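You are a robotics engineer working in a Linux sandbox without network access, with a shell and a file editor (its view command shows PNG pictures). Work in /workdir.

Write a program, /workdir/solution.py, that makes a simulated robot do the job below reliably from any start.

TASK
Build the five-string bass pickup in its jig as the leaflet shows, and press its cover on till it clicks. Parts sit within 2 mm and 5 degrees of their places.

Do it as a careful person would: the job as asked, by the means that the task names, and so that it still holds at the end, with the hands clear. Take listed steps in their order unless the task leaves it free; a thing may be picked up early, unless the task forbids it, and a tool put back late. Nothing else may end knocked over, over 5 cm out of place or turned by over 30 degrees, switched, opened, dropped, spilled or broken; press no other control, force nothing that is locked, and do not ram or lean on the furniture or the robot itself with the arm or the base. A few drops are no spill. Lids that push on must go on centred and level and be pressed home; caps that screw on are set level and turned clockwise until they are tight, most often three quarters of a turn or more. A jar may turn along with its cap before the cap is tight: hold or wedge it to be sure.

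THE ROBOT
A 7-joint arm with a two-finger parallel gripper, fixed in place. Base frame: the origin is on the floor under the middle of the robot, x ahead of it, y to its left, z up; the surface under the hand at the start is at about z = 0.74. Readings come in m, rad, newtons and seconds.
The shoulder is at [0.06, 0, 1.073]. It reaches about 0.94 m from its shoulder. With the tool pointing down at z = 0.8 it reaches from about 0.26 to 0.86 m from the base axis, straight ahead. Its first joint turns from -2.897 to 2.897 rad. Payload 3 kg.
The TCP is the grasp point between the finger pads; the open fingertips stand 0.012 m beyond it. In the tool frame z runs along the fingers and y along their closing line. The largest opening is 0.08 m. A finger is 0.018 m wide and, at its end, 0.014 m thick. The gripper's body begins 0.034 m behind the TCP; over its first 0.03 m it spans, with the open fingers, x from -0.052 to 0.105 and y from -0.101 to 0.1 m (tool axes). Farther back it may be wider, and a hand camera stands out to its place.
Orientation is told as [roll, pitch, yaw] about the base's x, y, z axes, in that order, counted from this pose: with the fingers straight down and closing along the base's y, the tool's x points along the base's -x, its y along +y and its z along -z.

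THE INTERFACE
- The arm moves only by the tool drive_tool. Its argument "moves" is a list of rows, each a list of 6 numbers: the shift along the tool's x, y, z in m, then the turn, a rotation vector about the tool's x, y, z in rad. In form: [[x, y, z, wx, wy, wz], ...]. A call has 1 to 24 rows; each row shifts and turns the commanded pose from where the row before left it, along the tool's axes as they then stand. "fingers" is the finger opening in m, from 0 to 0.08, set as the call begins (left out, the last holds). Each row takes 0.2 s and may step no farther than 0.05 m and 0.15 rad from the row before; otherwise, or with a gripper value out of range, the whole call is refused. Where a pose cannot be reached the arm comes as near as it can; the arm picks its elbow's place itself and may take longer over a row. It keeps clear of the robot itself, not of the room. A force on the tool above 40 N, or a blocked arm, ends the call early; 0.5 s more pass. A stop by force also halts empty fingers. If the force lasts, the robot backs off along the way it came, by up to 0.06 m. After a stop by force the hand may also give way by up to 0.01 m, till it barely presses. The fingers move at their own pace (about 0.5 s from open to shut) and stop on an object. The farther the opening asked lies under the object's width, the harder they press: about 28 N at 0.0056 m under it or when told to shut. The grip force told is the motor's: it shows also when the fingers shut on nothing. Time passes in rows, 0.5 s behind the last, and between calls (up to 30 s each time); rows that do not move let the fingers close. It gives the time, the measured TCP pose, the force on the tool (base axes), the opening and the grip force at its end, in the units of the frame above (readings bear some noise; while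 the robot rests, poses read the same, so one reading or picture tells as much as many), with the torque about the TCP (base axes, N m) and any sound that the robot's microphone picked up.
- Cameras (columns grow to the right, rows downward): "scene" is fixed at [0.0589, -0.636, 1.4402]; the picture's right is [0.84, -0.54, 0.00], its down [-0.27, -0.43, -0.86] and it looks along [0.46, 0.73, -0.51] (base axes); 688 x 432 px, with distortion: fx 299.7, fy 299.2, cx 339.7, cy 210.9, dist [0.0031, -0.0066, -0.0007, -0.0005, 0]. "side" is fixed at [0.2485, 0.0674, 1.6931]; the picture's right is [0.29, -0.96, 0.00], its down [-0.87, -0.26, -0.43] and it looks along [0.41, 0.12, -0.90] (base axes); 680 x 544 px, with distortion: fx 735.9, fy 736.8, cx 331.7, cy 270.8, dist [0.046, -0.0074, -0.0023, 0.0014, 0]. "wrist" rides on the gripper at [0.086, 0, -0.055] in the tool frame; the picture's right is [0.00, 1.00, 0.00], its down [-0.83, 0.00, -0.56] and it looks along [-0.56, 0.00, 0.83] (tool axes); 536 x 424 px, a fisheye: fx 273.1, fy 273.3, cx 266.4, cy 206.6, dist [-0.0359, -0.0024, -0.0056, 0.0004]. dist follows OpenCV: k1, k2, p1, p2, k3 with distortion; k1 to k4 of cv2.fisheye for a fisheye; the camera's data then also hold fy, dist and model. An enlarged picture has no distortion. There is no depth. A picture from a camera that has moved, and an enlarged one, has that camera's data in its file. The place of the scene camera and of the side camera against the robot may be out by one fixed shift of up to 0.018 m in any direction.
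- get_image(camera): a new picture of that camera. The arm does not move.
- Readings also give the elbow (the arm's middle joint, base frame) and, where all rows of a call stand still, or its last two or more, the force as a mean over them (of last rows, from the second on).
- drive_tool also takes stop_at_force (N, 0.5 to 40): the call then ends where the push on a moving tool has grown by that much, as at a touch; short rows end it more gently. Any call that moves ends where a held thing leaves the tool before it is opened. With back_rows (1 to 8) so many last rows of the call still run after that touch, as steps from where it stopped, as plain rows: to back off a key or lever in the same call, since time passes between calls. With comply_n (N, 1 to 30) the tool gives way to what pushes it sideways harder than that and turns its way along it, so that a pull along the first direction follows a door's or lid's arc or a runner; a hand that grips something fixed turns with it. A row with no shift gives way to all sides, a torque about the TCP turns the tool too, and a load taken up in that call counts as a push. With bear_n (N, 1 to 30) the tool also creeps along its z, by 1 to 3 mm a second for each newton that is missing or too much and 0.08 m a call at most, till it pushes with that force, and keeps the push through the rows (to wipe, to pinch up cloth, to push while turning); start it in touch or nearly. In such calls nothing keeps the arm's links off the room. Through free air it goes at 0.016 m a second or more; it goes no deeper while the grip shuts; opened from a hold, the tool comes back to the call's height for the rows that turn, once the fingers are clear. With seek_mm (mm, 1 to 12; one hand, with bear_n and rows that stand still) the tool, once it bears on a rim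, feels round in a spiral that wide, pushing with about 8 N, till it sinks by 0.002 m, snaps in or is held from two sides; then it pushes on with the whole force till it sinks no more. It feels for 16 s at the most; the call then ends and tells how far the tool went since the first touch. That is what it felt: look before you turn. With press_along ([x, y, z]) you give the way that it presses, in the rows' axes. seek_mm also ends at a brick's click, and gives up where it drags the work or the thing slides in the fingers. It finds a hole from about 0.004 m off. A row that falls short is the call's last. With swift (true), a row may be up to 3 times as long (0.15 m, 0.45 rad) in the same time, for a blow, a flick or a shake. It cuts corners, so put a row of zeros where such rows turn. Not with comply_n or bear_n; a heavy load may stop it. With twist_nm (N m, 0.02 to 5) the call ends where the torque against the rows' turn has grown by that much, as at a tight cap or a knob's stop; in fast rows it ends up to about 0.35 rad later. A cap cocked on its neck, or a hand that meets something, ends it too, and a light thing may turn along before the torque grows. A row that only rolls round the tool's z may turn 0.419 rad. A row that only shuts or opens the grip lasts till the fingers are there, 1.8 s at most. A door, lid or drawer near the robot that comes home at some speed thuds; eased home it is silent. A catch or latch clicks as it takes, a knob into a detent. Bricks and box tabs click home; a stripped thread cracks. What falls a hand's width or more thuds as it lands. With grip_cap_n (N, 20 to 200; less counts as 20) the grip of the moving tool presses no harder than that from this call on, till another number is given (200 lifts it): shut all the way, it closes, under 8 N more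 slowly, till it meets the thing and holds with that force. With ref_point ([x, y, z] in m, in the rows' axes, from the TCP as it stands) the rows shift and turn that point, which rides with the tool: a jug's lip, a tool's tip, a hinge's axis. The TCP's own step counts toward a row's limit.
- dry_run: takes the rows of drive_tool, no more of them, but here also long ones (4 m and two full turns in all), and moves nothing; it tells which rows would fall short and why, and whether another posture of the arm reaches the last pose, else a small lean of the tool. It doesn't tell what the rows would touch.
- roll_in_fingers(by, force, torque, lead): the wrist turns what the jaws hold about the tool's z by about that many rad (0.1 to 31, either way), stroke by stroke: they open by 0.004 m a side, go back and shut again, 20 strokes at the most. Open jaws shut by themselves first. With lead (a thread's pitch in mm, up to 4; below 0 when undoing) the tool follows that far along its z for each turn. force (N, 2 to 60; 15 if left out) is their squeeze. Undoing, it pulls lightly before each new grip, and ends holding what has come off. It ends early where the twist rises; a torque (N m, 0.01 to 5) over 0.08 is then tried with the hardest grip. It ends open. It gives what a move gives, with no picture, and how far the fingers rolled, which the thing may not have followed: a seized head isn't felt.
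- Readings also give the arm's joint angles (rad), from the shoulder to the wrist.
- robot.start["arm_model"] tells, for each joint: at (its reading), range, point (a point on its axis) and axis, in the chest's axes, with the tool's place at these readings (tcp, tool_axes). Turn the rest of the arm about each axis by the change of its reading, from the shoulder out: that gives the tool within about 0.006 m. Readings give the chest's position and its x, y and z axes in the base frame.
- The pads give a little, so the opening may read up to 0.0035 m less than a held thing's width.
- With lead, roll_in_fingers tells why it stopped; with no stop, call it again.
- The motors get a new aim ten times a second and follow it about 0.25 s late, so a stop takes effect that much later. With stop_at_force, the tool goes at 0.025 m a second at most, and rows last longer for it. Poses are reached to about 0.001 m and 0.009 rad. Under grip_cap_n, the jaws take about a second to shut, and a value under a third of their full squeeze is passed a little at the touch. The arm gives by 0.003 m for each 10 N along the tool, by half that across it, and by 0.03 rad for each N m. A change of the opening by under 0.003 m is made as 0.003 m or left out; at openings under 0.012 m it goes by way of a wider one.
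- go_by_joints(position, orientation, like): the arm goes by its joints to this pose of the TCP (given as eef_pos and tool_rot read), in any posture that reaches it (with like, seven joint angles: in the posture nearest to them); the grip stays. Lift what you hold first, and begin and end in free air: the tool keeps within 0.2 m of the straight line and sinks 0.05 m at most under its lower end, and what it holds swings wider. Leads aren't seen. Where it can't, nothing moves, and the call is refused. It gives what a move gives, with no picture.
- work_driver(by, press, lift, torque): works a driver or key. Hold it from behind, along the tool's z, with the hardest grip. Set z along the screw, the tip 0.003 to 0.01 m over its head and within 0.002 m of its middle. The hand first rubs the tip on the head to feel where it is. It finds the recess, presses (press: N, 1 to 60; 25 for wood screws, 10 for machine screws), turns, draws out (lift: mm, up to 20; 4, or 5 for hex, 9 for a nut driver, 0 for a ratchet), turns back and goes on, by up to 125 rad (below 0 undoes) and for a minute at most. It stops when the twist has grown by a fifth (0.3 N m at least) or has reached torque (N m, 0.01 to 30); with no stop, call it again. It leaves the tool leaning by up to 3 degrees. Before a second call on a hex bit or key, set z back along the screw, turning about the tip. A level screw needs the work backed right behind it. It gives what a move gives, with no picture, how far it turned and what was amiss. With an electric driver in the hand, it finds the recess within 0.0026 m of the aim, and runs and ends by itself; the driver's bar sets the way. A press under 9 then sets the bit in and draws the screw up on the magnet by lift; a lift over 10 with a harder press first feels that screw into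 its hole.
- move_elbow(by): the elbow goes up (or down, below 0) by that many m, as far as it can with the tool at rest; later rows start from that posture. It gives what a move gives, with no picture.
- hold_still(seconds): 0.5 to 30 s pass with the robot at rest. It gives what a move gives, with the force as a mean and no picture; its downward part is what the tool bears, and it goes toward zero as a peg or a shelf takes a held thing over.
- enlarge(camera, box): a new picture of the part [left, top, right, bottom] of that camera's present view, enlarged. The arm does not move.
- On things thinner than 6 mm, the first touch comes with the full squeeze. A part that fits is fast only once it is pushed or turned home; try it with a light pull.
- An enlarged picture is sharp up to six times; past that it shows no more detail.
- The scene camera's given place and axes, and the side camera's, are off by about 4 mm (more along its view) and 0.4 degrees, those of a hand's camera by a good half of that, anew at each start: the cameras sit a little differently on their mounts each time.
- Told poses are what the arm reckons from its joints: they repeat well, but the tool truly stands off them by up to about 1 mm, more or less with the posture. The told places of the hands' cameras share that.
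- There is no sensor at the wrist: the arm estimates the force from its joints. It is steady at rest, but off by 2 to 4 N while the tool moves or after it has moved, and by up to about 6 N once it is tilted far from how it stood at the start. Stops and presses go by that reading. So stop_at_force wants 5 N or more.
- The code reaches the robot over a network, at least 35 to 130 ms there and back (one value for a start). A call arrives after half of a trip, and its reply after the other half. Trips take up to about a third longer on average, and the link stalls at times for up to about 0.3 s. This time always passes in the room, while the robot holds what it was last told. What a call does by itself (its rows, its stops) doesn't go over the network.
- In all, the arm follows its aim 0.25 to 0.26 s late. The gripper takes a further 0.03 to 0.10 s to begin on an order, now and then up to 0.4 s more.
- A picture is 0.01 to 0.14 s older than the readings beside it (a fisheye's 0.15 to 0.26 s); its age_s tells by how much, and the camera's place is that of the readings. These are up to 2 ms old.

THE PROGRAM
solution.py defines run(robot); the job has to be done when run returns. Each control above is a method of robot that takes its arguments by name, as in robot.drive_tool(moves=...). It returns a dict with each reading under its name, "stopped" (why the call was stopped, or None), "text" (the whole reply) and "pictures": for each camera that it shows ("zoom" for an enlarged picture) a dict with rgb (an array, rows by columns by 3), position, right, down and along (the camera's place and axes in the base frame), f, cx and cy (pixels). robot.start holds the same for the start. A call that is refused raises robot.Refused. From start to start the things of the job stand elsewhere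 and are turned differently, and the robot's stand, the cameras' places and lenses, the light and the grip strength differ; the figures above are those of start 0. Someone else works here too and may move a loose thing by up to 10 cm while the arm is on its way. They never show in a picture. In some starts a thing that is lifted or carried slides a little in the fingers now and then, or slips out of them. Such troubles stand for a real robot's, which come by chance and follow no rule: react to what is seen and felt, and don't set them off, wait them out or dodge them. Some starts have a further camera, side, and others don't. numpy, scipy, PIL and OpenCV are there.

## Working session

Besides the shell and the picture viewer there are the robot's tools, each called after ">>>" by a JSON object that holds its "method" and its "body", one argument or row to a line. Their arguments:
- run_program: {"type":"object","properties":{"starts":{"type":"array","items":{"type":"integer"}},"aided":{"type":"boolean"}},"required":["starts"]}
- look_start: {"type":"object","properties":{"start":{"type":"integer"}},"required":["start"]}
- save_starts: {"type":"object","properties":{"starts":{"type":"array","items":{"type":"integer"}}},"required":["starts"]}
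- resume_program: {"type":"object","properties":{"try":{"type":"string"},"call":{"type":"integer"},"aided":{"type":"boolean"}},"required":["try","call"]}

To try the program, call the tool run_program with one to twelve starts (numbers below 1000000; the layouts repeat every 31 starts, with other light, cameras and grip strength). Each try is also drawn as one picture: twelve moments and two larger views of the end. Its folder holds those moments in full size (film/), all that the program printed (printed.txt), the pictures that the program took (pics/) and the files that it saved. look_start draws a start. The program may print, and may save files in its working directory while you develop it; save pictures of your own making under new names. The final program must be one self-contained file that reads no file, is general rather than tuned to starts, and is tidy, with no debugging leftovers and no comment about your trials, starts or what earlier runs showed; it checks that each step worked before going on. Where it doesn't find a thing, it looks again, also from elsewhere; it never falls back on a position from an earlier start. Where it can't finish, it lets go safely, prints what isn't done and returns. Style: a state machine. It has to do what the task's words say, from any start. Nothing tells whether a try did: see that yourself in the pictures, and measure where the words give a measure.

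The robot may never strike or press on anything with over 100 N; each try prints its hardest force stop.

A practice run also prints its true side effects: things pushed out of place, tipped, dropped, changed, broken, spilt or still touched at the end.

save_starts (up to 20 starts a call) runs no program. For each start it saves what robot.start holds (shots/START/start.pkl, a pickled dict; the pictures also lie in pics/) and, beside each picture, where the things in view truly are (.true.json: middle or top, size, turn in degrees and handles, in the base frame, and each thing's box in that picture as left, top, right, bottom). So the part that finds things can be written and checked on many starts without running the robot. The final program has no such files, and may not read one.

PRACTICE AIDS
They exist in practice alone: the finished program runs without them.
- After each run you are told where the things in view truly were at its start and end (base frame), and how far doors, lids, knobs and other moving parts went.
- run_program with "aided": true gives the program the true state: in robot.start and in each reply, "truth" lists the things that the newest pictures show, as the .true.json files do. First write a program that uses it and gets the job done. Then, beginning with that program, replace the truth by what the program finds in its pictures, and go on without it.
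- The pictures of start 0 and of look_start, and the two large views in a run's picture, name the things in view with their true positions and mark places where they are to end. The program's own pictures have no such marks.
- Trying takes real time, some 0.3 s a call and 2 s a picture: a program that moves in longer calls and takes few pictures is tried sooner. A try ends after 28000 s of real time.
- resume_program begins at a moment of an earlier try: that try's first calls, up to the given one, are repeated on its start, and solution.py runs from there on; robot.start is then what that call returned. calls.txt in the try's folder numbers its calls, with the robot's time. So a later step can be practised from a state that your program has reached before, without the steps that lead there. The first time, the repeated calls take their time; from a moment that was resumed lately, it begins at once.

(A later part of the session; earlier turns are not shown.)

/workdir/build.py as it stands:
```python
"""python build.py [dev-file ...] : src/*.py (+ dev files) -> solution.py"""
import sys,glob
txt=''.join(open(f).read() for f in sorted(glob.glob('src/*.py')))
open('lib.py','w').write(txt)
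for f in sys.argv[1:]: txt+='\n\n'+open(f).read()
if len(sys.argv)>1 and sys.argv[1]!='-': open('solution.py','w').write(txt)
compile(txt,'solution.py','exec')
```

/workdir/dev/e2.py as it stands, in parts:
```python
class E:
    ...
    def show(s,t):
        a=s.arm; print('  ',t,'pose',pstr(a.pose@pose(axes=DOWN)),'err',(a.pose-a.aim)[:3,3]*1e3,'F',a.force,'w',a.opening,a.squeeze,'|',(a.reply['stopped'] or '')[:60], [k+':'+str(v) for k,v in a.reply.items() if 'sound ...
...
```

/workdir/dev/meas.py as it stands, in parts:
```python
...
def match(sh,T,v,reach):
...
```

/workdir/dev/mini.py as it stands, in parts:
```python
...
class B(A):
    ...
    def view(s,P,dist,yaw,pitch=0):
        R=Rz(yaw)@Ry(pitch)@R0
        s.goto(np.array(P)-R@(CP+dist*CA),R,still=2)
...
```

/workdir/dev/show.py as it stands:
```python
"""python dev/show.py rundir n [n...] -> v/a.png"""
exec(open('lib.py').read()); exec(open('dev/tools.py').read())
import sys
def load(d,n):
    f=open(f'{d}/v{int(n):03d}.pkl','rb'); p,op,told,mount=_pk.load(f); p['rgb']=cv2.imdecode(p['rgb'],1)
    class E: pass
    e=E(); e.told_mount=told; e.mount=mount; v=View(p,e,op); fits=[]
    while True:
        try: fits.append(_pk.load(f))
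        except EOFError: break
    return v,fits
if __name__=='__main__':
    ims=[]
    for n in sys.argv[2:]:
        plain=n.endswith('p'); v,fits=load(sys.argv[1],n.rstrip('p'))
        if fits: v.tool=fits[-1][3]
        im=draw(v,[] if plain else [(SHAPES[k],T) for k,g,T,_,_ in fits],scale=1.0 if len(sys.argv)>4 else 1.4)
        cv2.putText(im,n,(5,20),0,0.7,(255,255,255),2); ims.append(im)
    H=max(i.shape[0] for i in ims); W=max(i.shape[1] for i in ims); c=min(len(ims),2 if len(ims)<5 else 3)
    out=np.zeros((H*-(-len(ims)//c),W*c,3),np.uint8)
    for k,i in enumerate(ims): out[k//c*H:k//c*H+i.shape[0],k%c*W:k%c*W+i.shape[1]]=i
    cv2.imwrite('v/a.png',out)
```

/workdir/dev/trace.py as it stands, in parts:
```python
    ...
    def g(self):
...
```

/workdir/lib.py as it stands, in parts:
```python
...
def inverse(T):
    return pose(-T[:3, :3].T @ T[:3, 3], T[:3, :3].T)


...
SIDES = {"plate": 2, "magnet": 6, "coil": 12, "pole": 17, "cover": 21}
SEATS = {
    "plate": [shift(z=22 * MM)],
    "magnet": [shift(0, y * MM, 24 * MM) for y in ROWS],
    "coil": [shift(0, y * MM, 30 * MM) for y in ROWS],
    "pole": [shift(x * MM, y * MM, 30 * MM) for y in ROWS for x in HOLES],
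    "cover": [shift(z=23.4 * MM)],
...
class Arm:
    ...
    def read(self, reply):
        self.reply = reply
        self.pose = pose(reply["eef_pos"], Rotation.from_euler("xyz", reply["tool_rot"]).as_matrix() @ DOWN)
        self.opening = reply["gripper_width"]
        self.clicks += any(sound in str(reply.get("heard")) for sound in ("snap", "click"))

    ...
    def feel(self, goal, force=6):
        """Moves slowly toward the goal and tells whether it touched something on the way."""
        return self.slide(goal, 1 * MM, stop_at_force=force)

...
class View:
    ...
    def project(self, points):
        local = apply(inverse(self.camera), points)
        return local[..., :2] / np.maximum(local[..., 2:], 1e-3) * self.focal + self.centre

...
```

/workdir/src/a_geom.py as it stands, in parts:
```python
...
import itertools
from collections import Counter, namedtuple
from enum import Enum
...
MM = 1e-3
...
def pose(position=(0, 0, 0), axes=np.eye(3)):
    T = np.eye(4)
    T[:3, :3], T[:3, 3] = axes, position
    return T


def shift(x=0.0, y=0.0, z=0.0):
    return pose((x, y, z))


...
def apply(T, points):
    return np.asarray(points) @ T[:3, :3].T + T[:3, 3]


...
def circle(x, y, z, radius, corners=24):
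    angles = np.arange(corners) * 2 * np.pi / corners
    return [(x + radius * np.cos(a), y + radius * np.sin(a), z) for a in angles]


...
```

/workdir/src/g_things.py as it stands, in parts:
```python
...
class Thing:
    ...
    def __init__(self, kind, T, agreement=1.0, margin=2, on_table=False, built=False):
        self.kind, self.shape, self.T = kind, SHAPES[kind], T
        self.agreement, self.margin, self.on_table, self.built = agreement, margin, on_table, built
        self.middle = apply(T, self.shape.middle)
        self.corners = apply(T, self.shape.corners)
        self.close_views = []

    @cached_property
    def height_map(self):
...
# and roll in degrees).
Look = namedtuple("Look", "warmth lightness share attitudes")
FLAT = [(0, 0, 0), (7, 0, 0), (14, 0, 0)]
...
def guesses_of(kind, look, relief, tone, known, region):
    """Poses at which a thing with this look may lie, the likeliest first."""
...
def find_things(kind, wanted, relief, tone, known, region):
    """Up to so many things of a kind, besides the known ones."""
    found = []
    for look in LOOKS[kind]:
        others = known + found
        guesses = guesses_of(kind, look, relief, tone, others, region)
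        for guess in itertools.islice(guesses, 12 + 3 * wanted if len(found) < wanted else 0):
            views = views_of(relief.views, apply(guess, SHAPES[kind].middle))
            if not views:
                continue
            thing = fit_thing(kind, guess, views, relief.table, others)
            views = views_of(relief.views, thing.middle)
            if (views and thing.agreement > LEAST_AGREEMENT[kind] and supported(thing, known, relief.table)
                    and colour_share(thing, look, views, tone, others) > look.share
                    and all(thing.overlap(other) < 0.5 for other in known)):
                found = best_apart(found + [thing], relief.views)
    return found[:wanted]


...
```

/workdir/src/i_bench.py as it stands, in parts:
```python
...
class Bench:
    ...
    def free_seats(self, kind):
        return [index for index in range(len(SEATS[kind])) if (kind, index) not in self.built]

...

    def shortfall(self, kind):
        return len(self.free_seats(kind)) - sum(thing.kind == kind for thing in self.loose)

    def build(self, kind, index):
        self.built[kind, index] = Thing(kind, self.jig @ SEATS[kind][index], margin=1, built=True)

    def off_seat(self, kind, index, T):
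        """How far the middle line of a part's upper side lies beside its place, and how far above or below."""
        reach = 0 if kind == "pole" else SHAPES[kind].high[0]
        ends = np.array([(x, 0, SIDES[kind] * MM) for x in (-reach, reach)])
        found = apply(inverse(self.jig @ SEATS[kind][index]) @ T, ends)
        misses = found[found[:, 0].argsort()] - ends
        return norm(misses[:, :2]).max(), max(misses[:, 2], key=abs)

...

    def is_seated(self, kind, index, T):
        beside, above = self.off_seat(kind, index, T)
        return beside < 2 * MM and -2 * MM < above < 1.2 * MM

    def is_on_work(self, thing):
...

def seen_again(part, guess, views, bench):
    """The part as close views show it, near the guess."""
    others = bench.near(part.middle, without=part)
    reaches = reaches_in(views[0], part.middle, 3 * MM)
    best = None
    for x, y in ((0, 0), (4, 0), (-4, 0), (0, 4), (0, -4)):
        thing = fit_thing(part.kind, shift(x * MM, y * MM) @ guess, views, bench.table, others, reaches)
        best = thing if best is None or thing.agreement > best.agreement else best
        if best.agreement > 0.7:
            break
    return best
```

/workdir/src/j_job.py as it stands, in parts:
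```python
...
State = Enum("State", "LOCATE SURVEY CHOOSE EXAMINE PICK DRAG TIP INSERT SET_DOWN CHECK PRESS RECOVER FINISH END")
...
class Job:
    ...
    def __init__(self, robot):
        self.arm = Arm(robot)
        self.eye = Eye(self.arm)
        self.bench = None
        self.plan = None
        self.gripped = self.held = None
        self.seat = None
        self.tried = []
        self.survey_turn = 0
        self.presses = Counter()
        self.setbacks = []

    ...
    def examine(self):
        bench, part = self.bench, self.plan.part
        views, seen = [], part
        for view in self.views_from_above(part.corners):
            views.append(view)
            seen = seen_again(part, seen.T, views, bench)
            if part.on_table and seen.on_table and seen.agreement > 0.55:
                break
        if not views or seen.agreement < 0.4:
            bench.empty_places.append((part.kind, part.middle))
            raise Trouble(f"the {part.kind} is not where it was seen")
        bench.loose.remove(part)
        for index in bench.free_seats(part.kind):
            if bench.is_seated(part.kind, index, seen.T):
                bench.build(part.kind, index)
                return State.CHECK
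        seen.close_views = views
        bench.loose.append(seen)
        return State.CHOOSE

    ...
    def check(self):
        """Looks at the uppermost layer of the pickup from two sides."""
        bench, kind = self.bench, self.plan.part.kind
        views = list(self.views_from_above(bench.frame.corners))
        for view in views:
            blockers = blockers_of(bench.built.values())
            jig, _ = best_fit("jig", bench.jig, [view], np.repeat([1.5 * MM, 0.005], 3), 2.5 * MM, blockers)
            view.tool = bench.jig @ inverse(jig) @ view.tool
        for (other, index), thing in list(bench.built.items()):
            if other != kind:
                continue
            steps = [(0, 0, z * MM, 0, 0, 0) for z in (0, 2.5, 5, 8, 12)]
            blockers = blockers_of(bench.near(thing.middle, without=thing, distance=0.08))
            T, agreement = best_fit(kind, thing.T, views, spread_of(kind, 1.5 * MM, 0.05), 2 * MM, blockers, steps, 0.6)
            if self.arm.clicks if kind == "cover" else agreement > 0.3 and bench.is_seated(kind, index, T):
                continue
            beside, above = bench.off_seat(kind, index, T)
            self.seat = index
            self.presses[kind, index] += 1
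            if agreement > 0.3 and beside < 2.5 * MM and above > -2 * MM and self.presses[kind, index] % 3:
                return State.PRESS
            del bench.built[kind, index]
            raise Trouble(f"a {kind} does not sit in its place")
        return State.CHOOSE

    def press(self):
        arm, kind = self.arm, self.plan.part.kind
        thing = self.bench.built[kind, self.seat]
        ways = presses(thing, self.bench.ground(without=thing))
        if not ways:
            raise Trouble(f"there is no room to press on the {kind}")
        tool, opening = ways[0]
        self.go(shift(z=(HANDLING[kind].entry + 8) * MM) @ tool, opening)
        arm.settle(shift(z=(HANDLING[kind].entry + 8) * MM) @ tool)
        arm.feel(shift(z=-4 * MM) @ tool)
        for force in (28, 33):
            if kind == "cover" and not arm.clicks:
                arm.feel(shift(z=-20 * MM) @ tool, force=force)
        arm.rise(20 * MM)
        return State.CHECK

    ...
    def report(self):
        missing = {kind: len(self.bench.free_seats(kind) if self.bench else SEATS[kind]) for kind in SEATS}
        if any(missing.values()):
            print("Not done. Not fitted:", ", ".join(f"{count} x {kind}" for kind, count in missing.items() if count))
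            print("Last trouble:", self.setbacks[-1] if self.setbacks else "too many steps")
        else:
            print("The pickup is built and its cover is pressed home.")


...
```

```bash
cd /workdir; for s in 194 197 199; do echo "--- $s"; grep -n -E "TROUBLE|== set_down|== survey|== drag|== tip|EXTRA" runs/027_start$s/log.txt | cut -c1-200; done
```

```text
--- 194
3:== survey call15 t21 
78:   TROUBLE no magnet was found
81:== survey call115 t206 magnet
163:== drag call242 t415 coil
167:== survey call250 t436 coil
479:      EXTRA {'heard': 'snap'} [-2.9, 0.1, 3.9] [450.2 466.8 797.3]
--- 197
3:== survey call17 t26 
96:== set_down call137 t229 magnet
201:== set_down call267 t451 coil
202:      EXTRA {'stopped in row 8': 'the held thing left the tool; the commanded pose is now the measured one'} [0.6, -0.5, -0.4] [292.3 517.1 821.6]
203:   TROUBLE stopped in row 8: the held thing left the tool; the commanded pose is now the measured one
207:== survey call271 t457 coil
519:      EXTRA {'heard': 'snap'} [-2.2, -3.6, 2.5] [557.9 358.7 797.3]
--- 199
3:== survey call17 t24 
82:   TROUBLE the magnet is not where it was seen
85:== survey call124 t217 magnet
156:   TROUBLE the coil has been moved
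159:== survey call223 t368 coil
290:      EXTRA {'stopped in row 3': 'the held thing left the tool; the commanded pose is now the measured one'} [1.9, 0.5, 0.3] [391.  482.7 820.4]
291:   TROUBLE stopped in row 3: the held thing left the tool; the commanded pose is now the measured one
295:== survey call383 t623 pole
314:   TROUBLE the pole is not where it was seen
317:== survey call424 t687 pole
336:   TROUBLE the pole is not where it was seen
339:== survey call465 t753 pole
524:== set_down call671 t1088 pole
525:      EXTRA {'stopped in row 4': 'the held thing left the tool; the commanded pose is now the measured one'} [2.0, 0.0, 0.4] [349.5 395.  819.4]
526:   TROUBLE stopped in row 4: the held thing left the tool; the commanded pose is now the measured one
530:== survey call675 t1094 pole
547:== set_down call719 t1172 pole
562:== set_down call737 t1208 pole
627:      EXTRA {'heard': 'snap'} [2.2, 0.1, 3.2] [380.8 535.8 797.1]
```

```bash
cd /workdir; sed -n 60,125p runs/027_start197/log.txt | cut -c1-150; echo; n=$(grep -n "== set_down" runs/026_start201/log.txt | head -1 | cut -d: -f1); sed -n "$((n-40)),$((n+22))p" runs/026_start201/log.txt | cut -c1-150
```

```text
      feel 6 False left [-0.19 -0.9   0.56] F [ 0.3 -1.3  0.2]
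      fingers 0.0 -> 11.5 z 756.0 grip 23.4
== insert call99 t183 magnet
      fit magnet v[32] [-0.67  0.06  1.26] [ 0.63 -1.28  0.14] 0.86
      fit jig v[32] [ 0.12  0.01 -0.28] [ 0.03 -0.03  0.  ] 0.75
      fit plate v[32] [-0.    0.1  -0.15] [ 0.03  0.01 -0.27] 0.72
      fit magnet v[33] [-0.86  0.05  1.43] [ 0.7  -1.33  0.15] 0.83
      fit jig v[33] [-0.02 -0.07 -0.3 ] [ 0.06 -0.06 -0.01] 0.74
      fit plate v[33] [-0.05  0.07 -0.19] [ 0.03  0.04 -0.27] 0.69
      centred in 4: [-0.19 -0.31 -0.3 ] [-0.01  0.09 -0.08]
      feel 6 True left [ 0.    0.2  -5.64] F [-1.1 -0.4  1. ]
      fit magnet v[34] [-0.73  0.08  1.28] [ 0.54 -1.38  0.22] 0.80
      fit jig v[34] [ 0.03 -0.19  0.08] [ 0.07 -0.04  0.  ] 0.75
      fit plate v[34] [-0.03  0.1  -0.2 ] [ 0.03  0.04 -0.28] 0.70
      centred in 1: [ 0.01  0.03 -0.03] [-0.28  0.06 -0.01]
      feel 6 True left [ 0.2   0.   -5.21] F [-1.9 -1.3  0.6]
      fit magnet v[35] [-0.78  0.06  1.46] [ 0.69 -1.19  0.19] 0.84
      fit jig v[35] [ 0.16  0.01 -0.17] [ 0.06 -0.05 -0.01] 0.74
      fit plate v[35] [-0.05  0.13 -0.18] [ 0.02  0.04 -0.3 ] 0.71
      centred in 1: [-0.16  0.04 -0.13] [-0.09  0.18 -0.01]
      feel 6 True left [-0.1  -0.2  -5.51] F [-0.9 -0.7  1.3]
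      fit magnet v[36] [-0.81  0.06  1.43] [ 0.41 -1.28  0.22] 0.84
      fit jig v[36] [ 0.01  0.02 -0.08] [ 0.08 -0.05  0.02] 0.75
      fit plate v[36] [-0.01  0.18 -0.16] [ 0.02  0.01 -0.27] 0.70
      centred in 2: [ 0.03 -0.09 -0.36] [-0.17 -0.22 -0.04]
      feel 6 True left [ 0.1   0.3  -4.48] F [-0.6 -1.5 -1. ]
      fit magnet v[37] [-0.88  0.02  1.46] [ 0.67 -1.23  0.09] 0.82
      fit jig v[37] [ 0.03 -0.01 -0.46] [ 0.07 -0.06  0.  ] 0.73
      fit plate v[37] [-0.34  0.18 -0.19] [ 0.03  0.02 -0.31] 0.69
      centred in 1: [-0.11 -0.19 -0.03] [ 0.08 -0.18 -0.11]
      feel 6 True left [-0.1  -0.1  -5.62] F [ 0.  -2.   0.6]
      fit magnet v[38] [-0.77  0.07  1.41] [ 0.64 -1.23  0.21] 0.83
      fit jig v[38] [ 0.1  -0.04 -0.02] [ 0.08 -0.05 -0.  ] 0.74
      fit plate v[38] [-0.33  0.25 -0.19] [ 0.02  0.04 -0.33] 0.70
      centred in 1: [-0.04 -0.31  0.28] [ 0.05 -0.15  0.02]
      feel 6 True left [-0.1   0.1  -5.12] F [ 0.6 -1.4  0.9]
== set_down call137 t229 magnet
      feel 6 True left [-0.43  0.85 -7.39] F [ 0.2 -1.2 -0.2]
      let go at [ 87.95 163.2  -22.39] [  0.04   0.02 -44.67]
      fingers 16.0 -> 16.2 z 752.8 grip 0.1
== choose call144 t245 magnet
    PICK State.INSERT magnet [388.23 315.48 743.63] 0.1s
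    held [ 0.   0.  12.8] rot [0. 0. 0.] open 26
== examine call144 t245 magnet
      seen magnet v39 [ 0.07 -0.42  0.  ] 0.79 True tilt 0.0
== choose call148 t251 magnet
    PICK State.INSERT magnet [388.31 315.06 743.63] 0.1s
    held [ 0.   0.  12.8] rot [0. 0. 0.] open 26
== pick call148 t251 magnet
      fit magnet v[40] [ 0.3   0.47 -0.64] [-0.   -0.    0.02] 0.59
      feel 6 True left [-0.87  0.26 -3.81] F [-0.2  0.4  1.7]
      fingers 0.0 -> 10.9 z 752.6 grip 24.7
== insert call156 t266 magnet
      fit magnet v[41] [-0.08  0.05 -1.62] [0.01 0.24 0.12] 0.81
      fit jig v[41] [ 0.11 -0.33 -0.25] [ 0.03 -0.05  0.02] 0.75
      fit plate v[41] [-0.33  0.25 -0.13] [ 0.05  0.02 -0.36] 0.70
      fit magnet v[42] [ 0.02  0.07 -1.61] [-0.05  0.26  0.18] 0.74
      fit jig v[42] [ 0.03 -0.32  0.05] [ 0.08 -0.05 -0.  ] 0.78
      fit plate v[42] [-0.31  0.22 -0.15] [ 0.04  0.01 -0.3 ] 0.66
      centred in 5: [0.41 0.13 0.23] [ 0.07  0.22 -0.27]
      feel 6 True left [-0.2   0.   -2.33] F [-0.7 -1.3  0.2]
      let go at [ 0.27 -0.01 -0.67] [ 0.07  0.22 -0.27]
      fingers 16.0 -> 16.0 z 778.3 grip 0.1
== check call170 t286 magnet
      fit jig v[43] [ 0.19 -0.08  0.04] [0.2  0.07 0.05] 0.77
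      fit jig v[44] [ 0.09 -0.15 -0.24] [ 0.02 -0.02  0.  ] 0.77

    PICK State.INSERT magnet [509.68 625.35 743.6 ] 0.2s
    held [ 0.   0.  15.3] rot [0. 0. 0.] open 26
== pick call120 t210 magnet
      fit magnet v[37] [-0.19  0.5  -0.02] [ 0.   -0.01  0.03] 0.72
      feel 6 False left [-0.13  0.31 -0.12] F [-0.8 -0.5 -0.9]
      fingers 0.0 -> 10.8 z 755.7 grip 25.6
== insert call127 t223 magnet
      fit magnet v[38] [ 1.01 -0.02  0.53] [-0.3  -0.37 -0.2 ] 0.89
      fit jig v[38] [ 0.08 -0.05 -0.41] [ 0.1  -0.22 -0.02] 0.79
      fit plate v[38] [ 0.42  0.42 -0.06] [-0.01  0.02  0.05] 0.71
      fit magnet v[39] [ 0.92 -0.05  0.6 ] [-0.52 -0.37 -0.22] 0.82
      fit jig v[39] [-0.27  0.07 -0.25] [ 0.01 -0.13 -0.01] 0.78
      fit plate v[39] [ 0.43  0.44 -0.08] [-0.01  0.01  0.03] 0.71
      centred in 6: [ 0.51 -0.15  0.3 ] [-0.12  0.08  0.16]
      feel 6 True left [-0.2   0.   -3.25] F [-0.8 -1.5  0.2]
      fit magnet v[40] [ 0.58 -0.02  0.82] [-0.13 -0.28 -0.17] 0.74
      fit jig v[40] [ 0.    0.2  -0.27] [-0.01 -0.17  0.  ] 0.80
      fit plate v[40] [ 0.42  0.45 -0.07] [-0.01 -0.    0.01] 0.72
      centred in 2: [ 0.22 -0.19 -0.05] [-0.03 -0.22 -0.25]
      feel 6 True left [-0.2 -0.1 -3.4] F [ 0.3 -0.2 -0.1]
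      fit magnet v[41] [ 0.87 -0.    0.58] [ 0.18 -0.46 -0.23] 0.84
      fit jig v[41] [-0.09  0.14 -0.45] [ 0.01 -0.14 -0.01] 0.78
      fit plate v[41] [ 0.42  0.46 -0.06] [0.01 0.01 0.01] 0.71
      centred in 7: [-0.05 -0.43  0.06] [ 0.31 -0.01  0.11]
      feel 6 True left [-0.2  -0.2  -3.41] F [-0.9 -0.1 -0.5]
      fit magnet v[42] [ 0.94 -0.01  0.56] [-0.04 -0.42 -0.24] 0.84
      fit jig v[42] [-0.16  0.14 -0.46] [-0.   -0.13  0.01] 0.80
      fit plate v[42] [ 0.38  0.45 -0.11] [-0.02  0.01  0.03] 0.72
      centred in 4: [ 0.13 -0.17 -0.31] [0.05 0.03 0.07]
      feel 6 True left [-0.4   0.5  -3.34] F [-0.7 -0.8  0.7]
      fit magnet v[43] [ 0.87 -0.    0.58] [-0.05 -0.38 -0.22] 0.84
      fit jig v[43] [-0.16  0.01 -0.44] [ 0.01 -0.15 -0.03] 0.79
      fit plate v[43] [ 0.4   0.44 -0.09] [-0.02  0.01  0.03] 0.72
      centred in 3: [-0.33  0.16 -1.03] [0.05 0.05 0.12]
      feel 6 True left [ 0.    0.1  -3.43] F [ 0.3 -2.1 -0.9]
      fit magnet v[44] [ 0.81 -0.01  0.64] [-0.06 -0.35 -0.22] 0.83
      fit jig v[44] [ 0.02 -0.   -0.39] [-0.01 -0.14  0.01] 0.80
      fit plate v[44] [ 0.36  0.47 -0.11] [-0.01  0.02  0.01] 0.73
      centred in 1: [-0.16  0.06  0.61] [ 0.43 -0.19  0.11]
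      feel 6 True left [ 0.1  -0.2  -3.66] F [-0.3 -0.8 -0.4]
== set_down call178 t287 magnet
      feel 6 True left [-0.79 -0.29 -7.71] F [-0.3 -0.9 -0.5]
      let go at [ -90.   -116.32  -23.93] [ -0.08  -0.22 -44.98]
      fingers 16.0 -> 15.9 z 754.7 grip 0.0
== choose call185 t303 magnet
    PICK State.INSERT magnet [590.4  476.63 743.6 ] 0.2s
    held [ 0.   0.  15.3] rot [0. 0. 0.] open 26
== examine call185 t303 magnet
      seen magnet v45 [ 1.15 -0.57 -2.57] 0.84 False tilt 3.4
      seen magnet v46 [ 0.32 -0.42  0.  ] 0.71 True tilt 0.0
== choose call193 t315 magnet
    PICK State.INSERT magnet [590.73 476.22 743.6 ] 0.2s
    held [-0.   0.  15.3] rot [0. 0. 0.] open 26
== pick call193 t315 magnet
      fit magnet v[47] [ 0.16 -0.01 -0.64] [0.   0.   0.03] 0.63
      feel 6 False left [-0.36 -0.32 -0.04] F [ 0.   0.1 -1.8]
      fingers 0.0 -> 10.8 z 755.2 grip 26.8
== insert call200 t328 magnet
      fit magnet v[48] [ 0.82 -0.02  0.26] [-0.15 -0.12 -0.16] 0.85
      fit jig v[48] [-0.09  0.16 -0.26] [ 0.1  -0.21 -0.03] 0.78
      fit plate v[48] [ 0.34  0.45 -0.09] [-0.02  0.02  0.07] 0.73
      fit magnet v[49] [ 0.5  -0.01  0.42] [-0.03 -0.15 -0.15] 0.83
      fit jig v[49] [-0.06  0.03 -0.24] [ 0.01 -0.13 -0.01] 0.79
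```

```bash
cd /workdir; sed -n 3,22p runs/027_start194/log.txt | cut -c1-120; sed -n 78,100p runs/027_start194/log.txt | cut -c1-120; echo; sed -n 283,352p runs/027_start199/log.txt | cut -c1-120; ls runs/027_start199 | head -20
```

```text
== survey call15 t21 
    tray [361.65 632.41 748.35] 0.65 True 
    holder [566.9  314.47 747.15] 0.88 True 
    leaflet [669.02 680.44 871.74] 1.00 False toppled
    plate [334.74 522.11 762.38] 0.65 False 
    cover [690.76 376.39 751.35] 0.66 True 
    coil [296.82 427.19 746.85] 0.64 True 
    coil [509.55 672.63 753.44] 0.69 False 
    magnet [498.87 530.48 743.85] 0.77 True 
    pole [674.69 205.67 749.35] 0.61 True 
    pole [612.15 512.87 749.35] 0.61 True 
    pole [608.78 379.07 749.35] 0.61 True 
    pole [589.97 437.74 749.35] 0.60 True 
    pole [564.5  404.25 749.35] 0.59 True 
    pole [432.65 580.37 749.35] 0.58 True 
    pole [504.07 596.51 749.35] 0.58 True 
    pole [728.63 443.42 749.35] 0.58 True 
    pole [421.14 401.46 749.35] 0.57 True 
    pole [364.49 292.41 749.35] 0.53 True 
== choose call47 t59 
   TROUBLE no magnet was found
== recover call114 t205 magnet
      fingers 83.8 -> 79.8 z 872.2 grip 0.1
== survey call115 t206 magnet
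    tray [361.24 632.06 748.35] 0.65 True 
    holder [566.94 314.51 747.15] 0.79 True 
    leaflet [667.6  681.85 871.74] 1.00 False toppled
    cover [690.9  376.09 751.35] 0.71 True 
    coil [296.49 427.61 746.85] 0.64 True 
    coil [507.42 670.39 755.12] 0.66 False 
    magnet [370.9  717.06 752.09] 0.65 False 
    pole [421.54 401.82 749.35] 0.61 True 
    pole [364.63 293.14 749.35] 0.61 True 
    pole [503.75 596.33 749.35] 0.59 True 
    pole [729.21 444.3  749.35] 0.57 True 
    pole [589.81 437.4  749.35] 0.55 True 
    pole [674.43 205.46 749.35] 0.54 True 
    pole [564.08 403.9  749.35] 0.54 True 
    pole [612.09 513.28 749.35] 0.54 True 
    pole [609.24 378.88 749.35] 0.53 True 
    pole [432.93 580.97 749.35] 0.52 True 
== choose call165 t259 magnet
    PICK State.INSERT magnet [370.9  717.06 752.09] 0.2s

    PICK State.INSERT pole [385.42 396.88 748.53] 0.3s
    held [ 0. -0. 22.] rot [ 0.  0. 90.] open 24
== pick call371 t603 pole
      fit pole v[100] [-0.1   0.09  0.02] [0. 0. 0.] 0.68
      feel 6 False left [-0.38 -0.74  0.15] F [1.1 0.3 1.8]
      fingers 0.0 -> 8.5 z 760.9 grip 28.0
== insert call379 t618 pole
      EXTRA {'stopped in row 3': 'the held thing left the tool; the commanded pose is now the measured one'} [1.9, 0.5, 
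   TROUBLE stopped in row 3: the held thing left the tool; the commanded pose is now the measured one
== recover call381 t620 pole
      fingers 0.0 -> 0.0 z 820.0 grip 24.5
      fingers 4.0 -> 4.0 z 820.0 grip 0.0
== survey call383 t623 pole
    tray [292.88 700.53 747.53] 0.79 True 
    holder [496.89 384.31 746.33] 0.97 True 
    leaflet [599.79 754.87 870.91] 1.00 False toppled
    cover [527.7  622.04 750.53] 0.58 True 
    pole [630.4  445.05 748.53] 0.69 True 
    pole [406.33 325.33 748.53] 0.64 True 
    pole [238.58 435.39 748.53] 0.60 True 
    pole [266.81 415.88 748.53] 0.60 True 
    pole [571.45 401.11 748.53] 0.60 True 
    pole [275.64 354.07 748.53] 0.56 True 
    pole [525.4  490.01 748.53] 0.55 True 
    pole [373.38 551.48 795.01] 0.49 False 
== choose call415 t656 pole
    PICK State.INSERT pole [373.38 551.48 795.01] 0.3s
    held [-0. -0. 22.] rot [  0.   0. 105.] open 24
== examine call415 t656 pole
      seen pole v116 [ 1.13  3.16 -6.65] 0.46 False tilt 0.1
      seen pole v117 [ 6.02  4.91 -8.56] 0.29 False tilt 0.2
   TROUBLE the pole is not where it was seen
== recover call423 t685 pole
      fingers 84.0 -> 80.0 z 902.6 grip 0.0
== survey call424 t687 pole
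    tray [292.74 700.52 747.53] 0.79 True 
    holder [497.02 383.91 746.33] 0.94 True 
    leaflet [598.38 753.45 870.91] 1.00 False toppled
    cover [526.73 619.46 750.53] 0.82 True 
    pole [630.54 444.69 748.53] 0.70 True 
    pole [406.4  325.04 748.53] 0.66 True 
    pole [525.47 489.84 748.53] 0.64 True 
    pole [238.45 435.63 748.53] 0.63 True 
    pole [571.47 400.72 748.53] 0.61 True 
    pole [266.94 415.89 748.53] 0.59 True 
    pole [275.78 353.98 748.53] 0.54 True 
    pole [393.16 501.12 788.32] 0.48 False 
== choose call456 t722 pole
    PICK State.INSERT pole [393.16 501.12 788.32] 0.3s
    held [-0. -0. 22.] rot [  0.   0. 105.] open 24
== examine call456 t722 pole
      seen pole v133 [ 1.87  0.22 -5.28] 0.61 False tilt 0.1
      seen pole v134 [ 6.6   1.56 -6.64] 0.38 False tilt 0.2
   TROUBLE the pole is not where it was seen
== recover call464 t752 pole
      fingers 84.0 -> 80.0 z 895.5 grip 0.1
== survey call465 t753 pole
    tray [293.33 700.87 747.53] 0.79 True 
    holder [496.84 383.91 746.33] 0.95 True 
    leaflet [598.38 753.45 870.91] 1.00 False toppled
    cover [526.66 619.59 750.53] 0.85 True 
    pole [630.35 444.66 748.53] 0.69 True 
    pole [406.42 325.17 748.53] 0.65 True 
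    pole [238.59 435.36 748.53] 0.64 True 
    pole [525.48 489.94 748.53] 0.62 True 
    pole [571.43 400.78 748.53] 0.61 True 
    pole [390.48 425.85 744.78] 0.61 True toppled
    pole [266.71 415.97 748.53] 0.60 True 
    pole [275.55 354.1  748.53] 0.57 True 
== choose call497 t788 pole
cal.pkl
calls.txt
film
film.png
log.txt
pics
printed.txt
solution.py
v000.pkl
v001.pkl
v002.pkl
v003.pkl
v004.pkl
v005.pkl
v006.pkl
v007.pkl
v008.pkl
v009.pkl
v010.pkl
v011.pkl
```

```bash
cd /workdir; python - <<'E'
import re
def sub(path, old, new):
    t=open(path).read(); assert t.count(old)==1,(path,old,t.count(old)); open(path,'w').write(t.replace(old,new))
sub('src/g_things.py','''        guesses = guesses_of(kind, look, relief, tone, others, region)
        for guess in itertools.islice(guesses, 12 + 3 * wanted if len(found) < wanted else 0):
''','''        if sum(thing.on_table or thing.agreement > 0.6 for thing in found) >= wanted:
            break
        for guess in itertools.islice(guesses_of(kind, look, relief, tone, others, region), 12 + 3 * wanted):
''')
sub('src/g_things.py','''        self.close_views = []
''','''        self.close_views = []
        self.presses, self.felt_home = 0, False
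''')
sub('src/i_bench.py','''    def shortfall(self, kind):
        return len(self.free_seats(kind)) - sum(thing.kind == kind for thing in self.loose)

''','')
sub('src/i_bench.py','''    def is_seated(self, kind, index, T):
        beside, above = self.off_seat(kind, index, T)
        return beside < 2 * MM and -2 * MM < above < 1.2 * MM
''','''    def is_at_seat(self, kind, index, T, views):
        """Whether a part that the views show at this pose is in its seat, or straight above it."""
        beside, above = self.off_seat(kind, index, T)
        is_there = shows_pole(views, self.jig @ SEATS[kind][index]) if kind == "pole" else above > -2 * MM
        return beside < 2.5 * MM and is_there
''')
sub('src/i_bench.py','''def seen_again(''','''def shows_pole(views, seat):
    """Whether a pole's end shows at this seat: it is as bright as the coil round it, and an empty hole is dark."""
    def lightness(points):
        pixels = [np.clip(view.project(apply(seat, points)), 0, view.size - 1).astype(int) for view in views]
        return np.median([view.tones[at[:, 1], at[:, 0]].mean(axis=1) for view, at in zip(views, pixels)])

    end, coil = np.array([circle(0, 0, SIDES["pole"], 2), circle(0, 0, SIDES["coil"], 7.5)]) * MM
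    return lightness(end) > lightness(coil) - 0.7


def seen_again(''')
sub('src/j_job.py','''        self.presses = Counter()
''','')
sub('src/a_geom.py','Counter, namedtuple','namedtuple')
sub('src/j_job.py','''            if bench.is_seated(part.kind, index, seen.T):
                bench.build(part.kind, index)
                return State.CHECK
''','''            if bench.is_at_seat(part.kind, index, seen.T, views) and bench.off_seat(part.kind, index, seen.T)[1] < 1.2 * MM:
                bench.build(part.kind, index)
                return State.CHECK
''')
t=open('src/j_job.py').read()
a=t.index('            if self.arm.clicks if kind == "cover" else'); b=t.index('            del bench.built[kind, index]')
t=t[:a]+'''            is_there = agreement > 0.3 and bench.is_at_seat(kind, index, T, views)
            is_down = thing.felt_home or bench.off_seat(kind, index, T)[1] < 1.2 * MM
            if self.arm.clicks if kind == "cover" else is_there and is_down:
                continue
            if is_there and thing.presses < 2:
                self.seat = index
                return State.PRESS
'''+t[b:]
t=t.replace('''        arm.feel(shift(z=-4 * MM) @ tool)
        for force in (28, 33):''','''        arm.feel(shift(z=-4 * MM) @ tool)
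        thing.presses, thing.felt_home = thing.presses + 1, arm.pose[2, 3] < tool[2, 3] + 1.2 * MM
        for force in (28, 33):''')
open('src/j_job.py','w').write(t)
E
python build.py; cat dev/t_det.py | head -50; grep -h -A3 "== press" runs/02[3-7]*/log.txt | grep "feel 6" | head -30
```

```text
exec(open('dev/ds.py').read())
EXTRA=int(os.environ.get('EXTRA',0))
for s,d in sets().items():
    if len(sys.argv)>1 and str(s%31) not in sys.argv[1:]: continue
    e,vs,x=load_views(d); J=x['jig']; vs=vs[x['n1']:]
    t0=time.time()
    C=apply(J,[[a,b,0] for a in (-0.46,0.46) for b in (-0.33,0.27)])
    L=find_leaflet(vs,J); tone=table_tone(vs)
    R=Relief(vs,C.min(0),C.max(0),J[2,3],blockers=blockers_of([L]))
    region=lambda p:(np.abs((p-J[:2,3])@J[:2,:2]-[0,-0.03])<[0.40,0.27]).all(axis=1)
    known=[Thing('jig',J),L]; TR=truth(s%31)
    o=f'{s%31}:'
    for kind,n in (('tray',1),('holder',1),('plate',1),('cover',1),('coil',2),('magnet',2),('pole',10)):
        c=find_things(kind,n+EXTRA,R,tone,known,region); good=[]
        for t in c:
            tr=[q for q in TR if KIND[q['name']]==kind]
            dist=min([norm(t.middle-q['centre']) for q in tr],default=0)*1e3
            if dist>6: o+=f' !!{kind} {t.agreement:.2f} d{dist:.0f}'
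            else: good.append(t.agreement)
        known+=c[:n]
        o+=f' {kind[:3]}'+('' if len(good)==n else f'!!{len(good)}')+f' {min(good,default=0):.2f}'
    print(o,f'{time.time()-t0:.0f}s',flush=True)
    _pk.dump([(k.kind,k.T) for k in known],open(f'v/known{s%31}.pkl','wb'))
      feel 6 True left [-0.26 -0.39 -5.63] F [-1.2  0.5  0.3]
      feel 6 True left [ 0.01  0.36 -5.67] F [-0.2  2.   0.5]
      feel 6 True left [-0.54  0.03 -5.87] F [-2.2 -1.1  1.9]
      feel 6 True left [-0.57 -0.05 -5.32] F [-1.2 -1.  -1.2]
      feel 6 True left [ 0.02  0.29 -5.58] F [-1.5 -0.2  1.7]
      feel 6 True left [ 0.11 -0.06 -5.67] F [-0.9 -2.5  1.9]
      feel 6 True left [-0.22 -0.55 -7.64] F [-0.1 -0.9  1.9]
      feel 6 True left [ 0.18 -0.45 -7.64] F [-1.1 -2.   0.8]
      feel 6 True left [-0.11 -0.45 -5.54] F [ 0.4 -1.8  1. ]
      feel 6 True left [-0.38 -0.44 -5.83] F [0.6 0.7 1.2]
      feel 6 True left [-0.28 -0.07 -5.29] F [1.9 2.8 2.6]
      feel 6 True left [-0.26 -0.64 -4.22] F [ 1.1 -1.8  1.3]
      feel 6 True left [ 0.35 -0.32 -6.04] F [ 0.7 -1.4  1.9]
      feel 6 True left [-0.41  0.31 -5.8 ] F [ 0.  -1.  -0.5]
      feel 6 True left [-0.97 -0.89 -5.28] F [0.9 0.6 2.7]
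      feel 6 True left [-0.42  0.65 -5.68] F [-0.6  0.1  1.4]
      feel 6 True left [-0.1  -0.59 -5.73] F [ 0.7 -0.3  2.3]
      feel 6 True left [-0.12 -0.92 -5.35] F [-0.6  0.2  1.6]
      feel 6 True left [-0.31  0.38 -5.57] F [-0.8 -2.6  0. ]
      feel 6 True left [-0.25 -0.02 -5.77] F [3.  0.9 2.1]
      feel 6 True left [ 0.07 -0.01 -6.05] F [ 1.7 -1.8  0. ]
```

```bash
cd /workdir; python - <<'E'
def sub(path, old, new):
    t=open(path).read(); assert t.count(old)==1,(path,old,t.count(old)); open(path,'w').write(t.replace(old,new))
sub('src/j_job.py','''        if any(missing.values()):
            print("Not done. Not fitted:", ", ".join(f"{count} x {kind}" for kind, count in missing.items() if count))
            print("Last trouble:", self.setbacks[-1] if self.setbacks else "too many steps")
        else:
            print("The pickup is built and its cover is pressed home.")
''','''        undone = [f"{count} x {kind} not fitted" for kind, count in missing.items() if count]
        if undone or not self.arm.clicks:
            print("Not done:", ", ".join([*undone, "the cover has not clicked"]))
            print("Last trouble:", self.setbacks[-1] if self.setbacks else "too many steps")
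        else:
            print("The pickup is built and its cover has clicked home.")
''')
E
python build.py dev/tools.py dev/trace.py; cat > dev/t_chk4.py <<'E'
import sys,re,glob,os
exec(open('dev/show.py').read().split("if __name__")[0])
for d in sys.argv[1:]:
    if not os.path.exists(d+'/log.txt'): continue
    L=open(d+'/log.txt').read().split('\n'); last={}
    for l in L:
        m=re.match(r'\s+fit (coil|pole) v\[(\d+), (\d+)\]',l)
        if m: last[m.group(1)]=(m.group(2),m.group(3))
    o=d[5:]
    for kind,ns in last.items():
        vs=[]
        for n in ns:
            v,fits=load(d,n); k,g,T,tool,_=fits[0]; v.tool=g@inverse(T)@tool; vs.append(v); J=g
        if k!='jig': continue
        o+=(' EMPTY ' if kind=='coil' else ' full ')+''.join(str(int(shows_pole(vs,J@S))) for S in SEATS['pole'])+' '+''.join(str(int(shows_pole(vs[:1],J@S))) for S in SEATS['pole'])
    print(o,flush=True)
E
python dev/t_chk4.py runs/023* runs/026* runs/027*; (python dev/t_det.py 0 1 2 3 4 5 6 7 8 9 10 11 12 13 14 15 > v/d1.txt &  python dev/t_det.py 16 17 18 19 20 21 22 23 24 25 26 27 28 29 30 > v/d2.txt; wait); cat v/d1.txt v/d2.txt | grep -c .; grep '!!' v/d1.txt v/d2.txt
```

```text
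023_start133 EMPTY 0000000000 0000000000 full 1111111111 1111111111
023_start136 EMPTY 0000000000 0000000000 full 1111111111 1111111111
023_start169 EMPTY 0000000000 0000000000 full 1111111111 1111111111
023_start174 EMPTY 0000000000 0000000000 full 1111111111 1111111111
023_start176 EMPTY 0000000000 0000000000 full 1111111111 1111111111
023_start180 EMPTY 0000000000 0000000000 full 1111111111 1111111111
026_start189 EMPTY 0000000000 0000000000 full 1111111111 1111111111
026_start190
026_start191 EMPTY 0000000000 0000000000 full 1111111111 1111111111
026_start192 EMPTY 0000000000 0000000000 full 1111111111 1111111111
026_start193 EMPTY 0000000000 0000000000
026_start194
026_start196 EMPTY 0000000000 0000000000 full 1111111111 1111111111
026_start197
026_start199
026_start201 EMPTY 0000000000 0000000000 full 1111111111 1111111111
026_start203 EMPTY 0000000000 0000000000 full 1111111111 1111111111
026_start204 EMPTY 0000000000 0000000000 full 1111111111 1111111111
027_start190 EMPTY 0000000000 0000000000 full 1111111111 1111111111
027_start193 EMPTY 0000000000 0000000000 full 1111111111 1111111111
027_start194 EMPTY 0000000000 0000000000 full 1111111111 1111111111
027_start197 EMPTY 0000000000 0000000000 full 1111111111 1111111111
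027_start199 EMPTY 0000000000 0000000000 full 1111111111 1111111111
027_start206 EMPTY 0000000000 0000000000 full 1111111111 1111111111
31
v/d1.txt:14: tra 0.71 hol 0.89 pla 0.66 cov 0.80 coi 0.69 mag 0.56 !!pole 0.43 d277 pol!!9 0.44 19s
```

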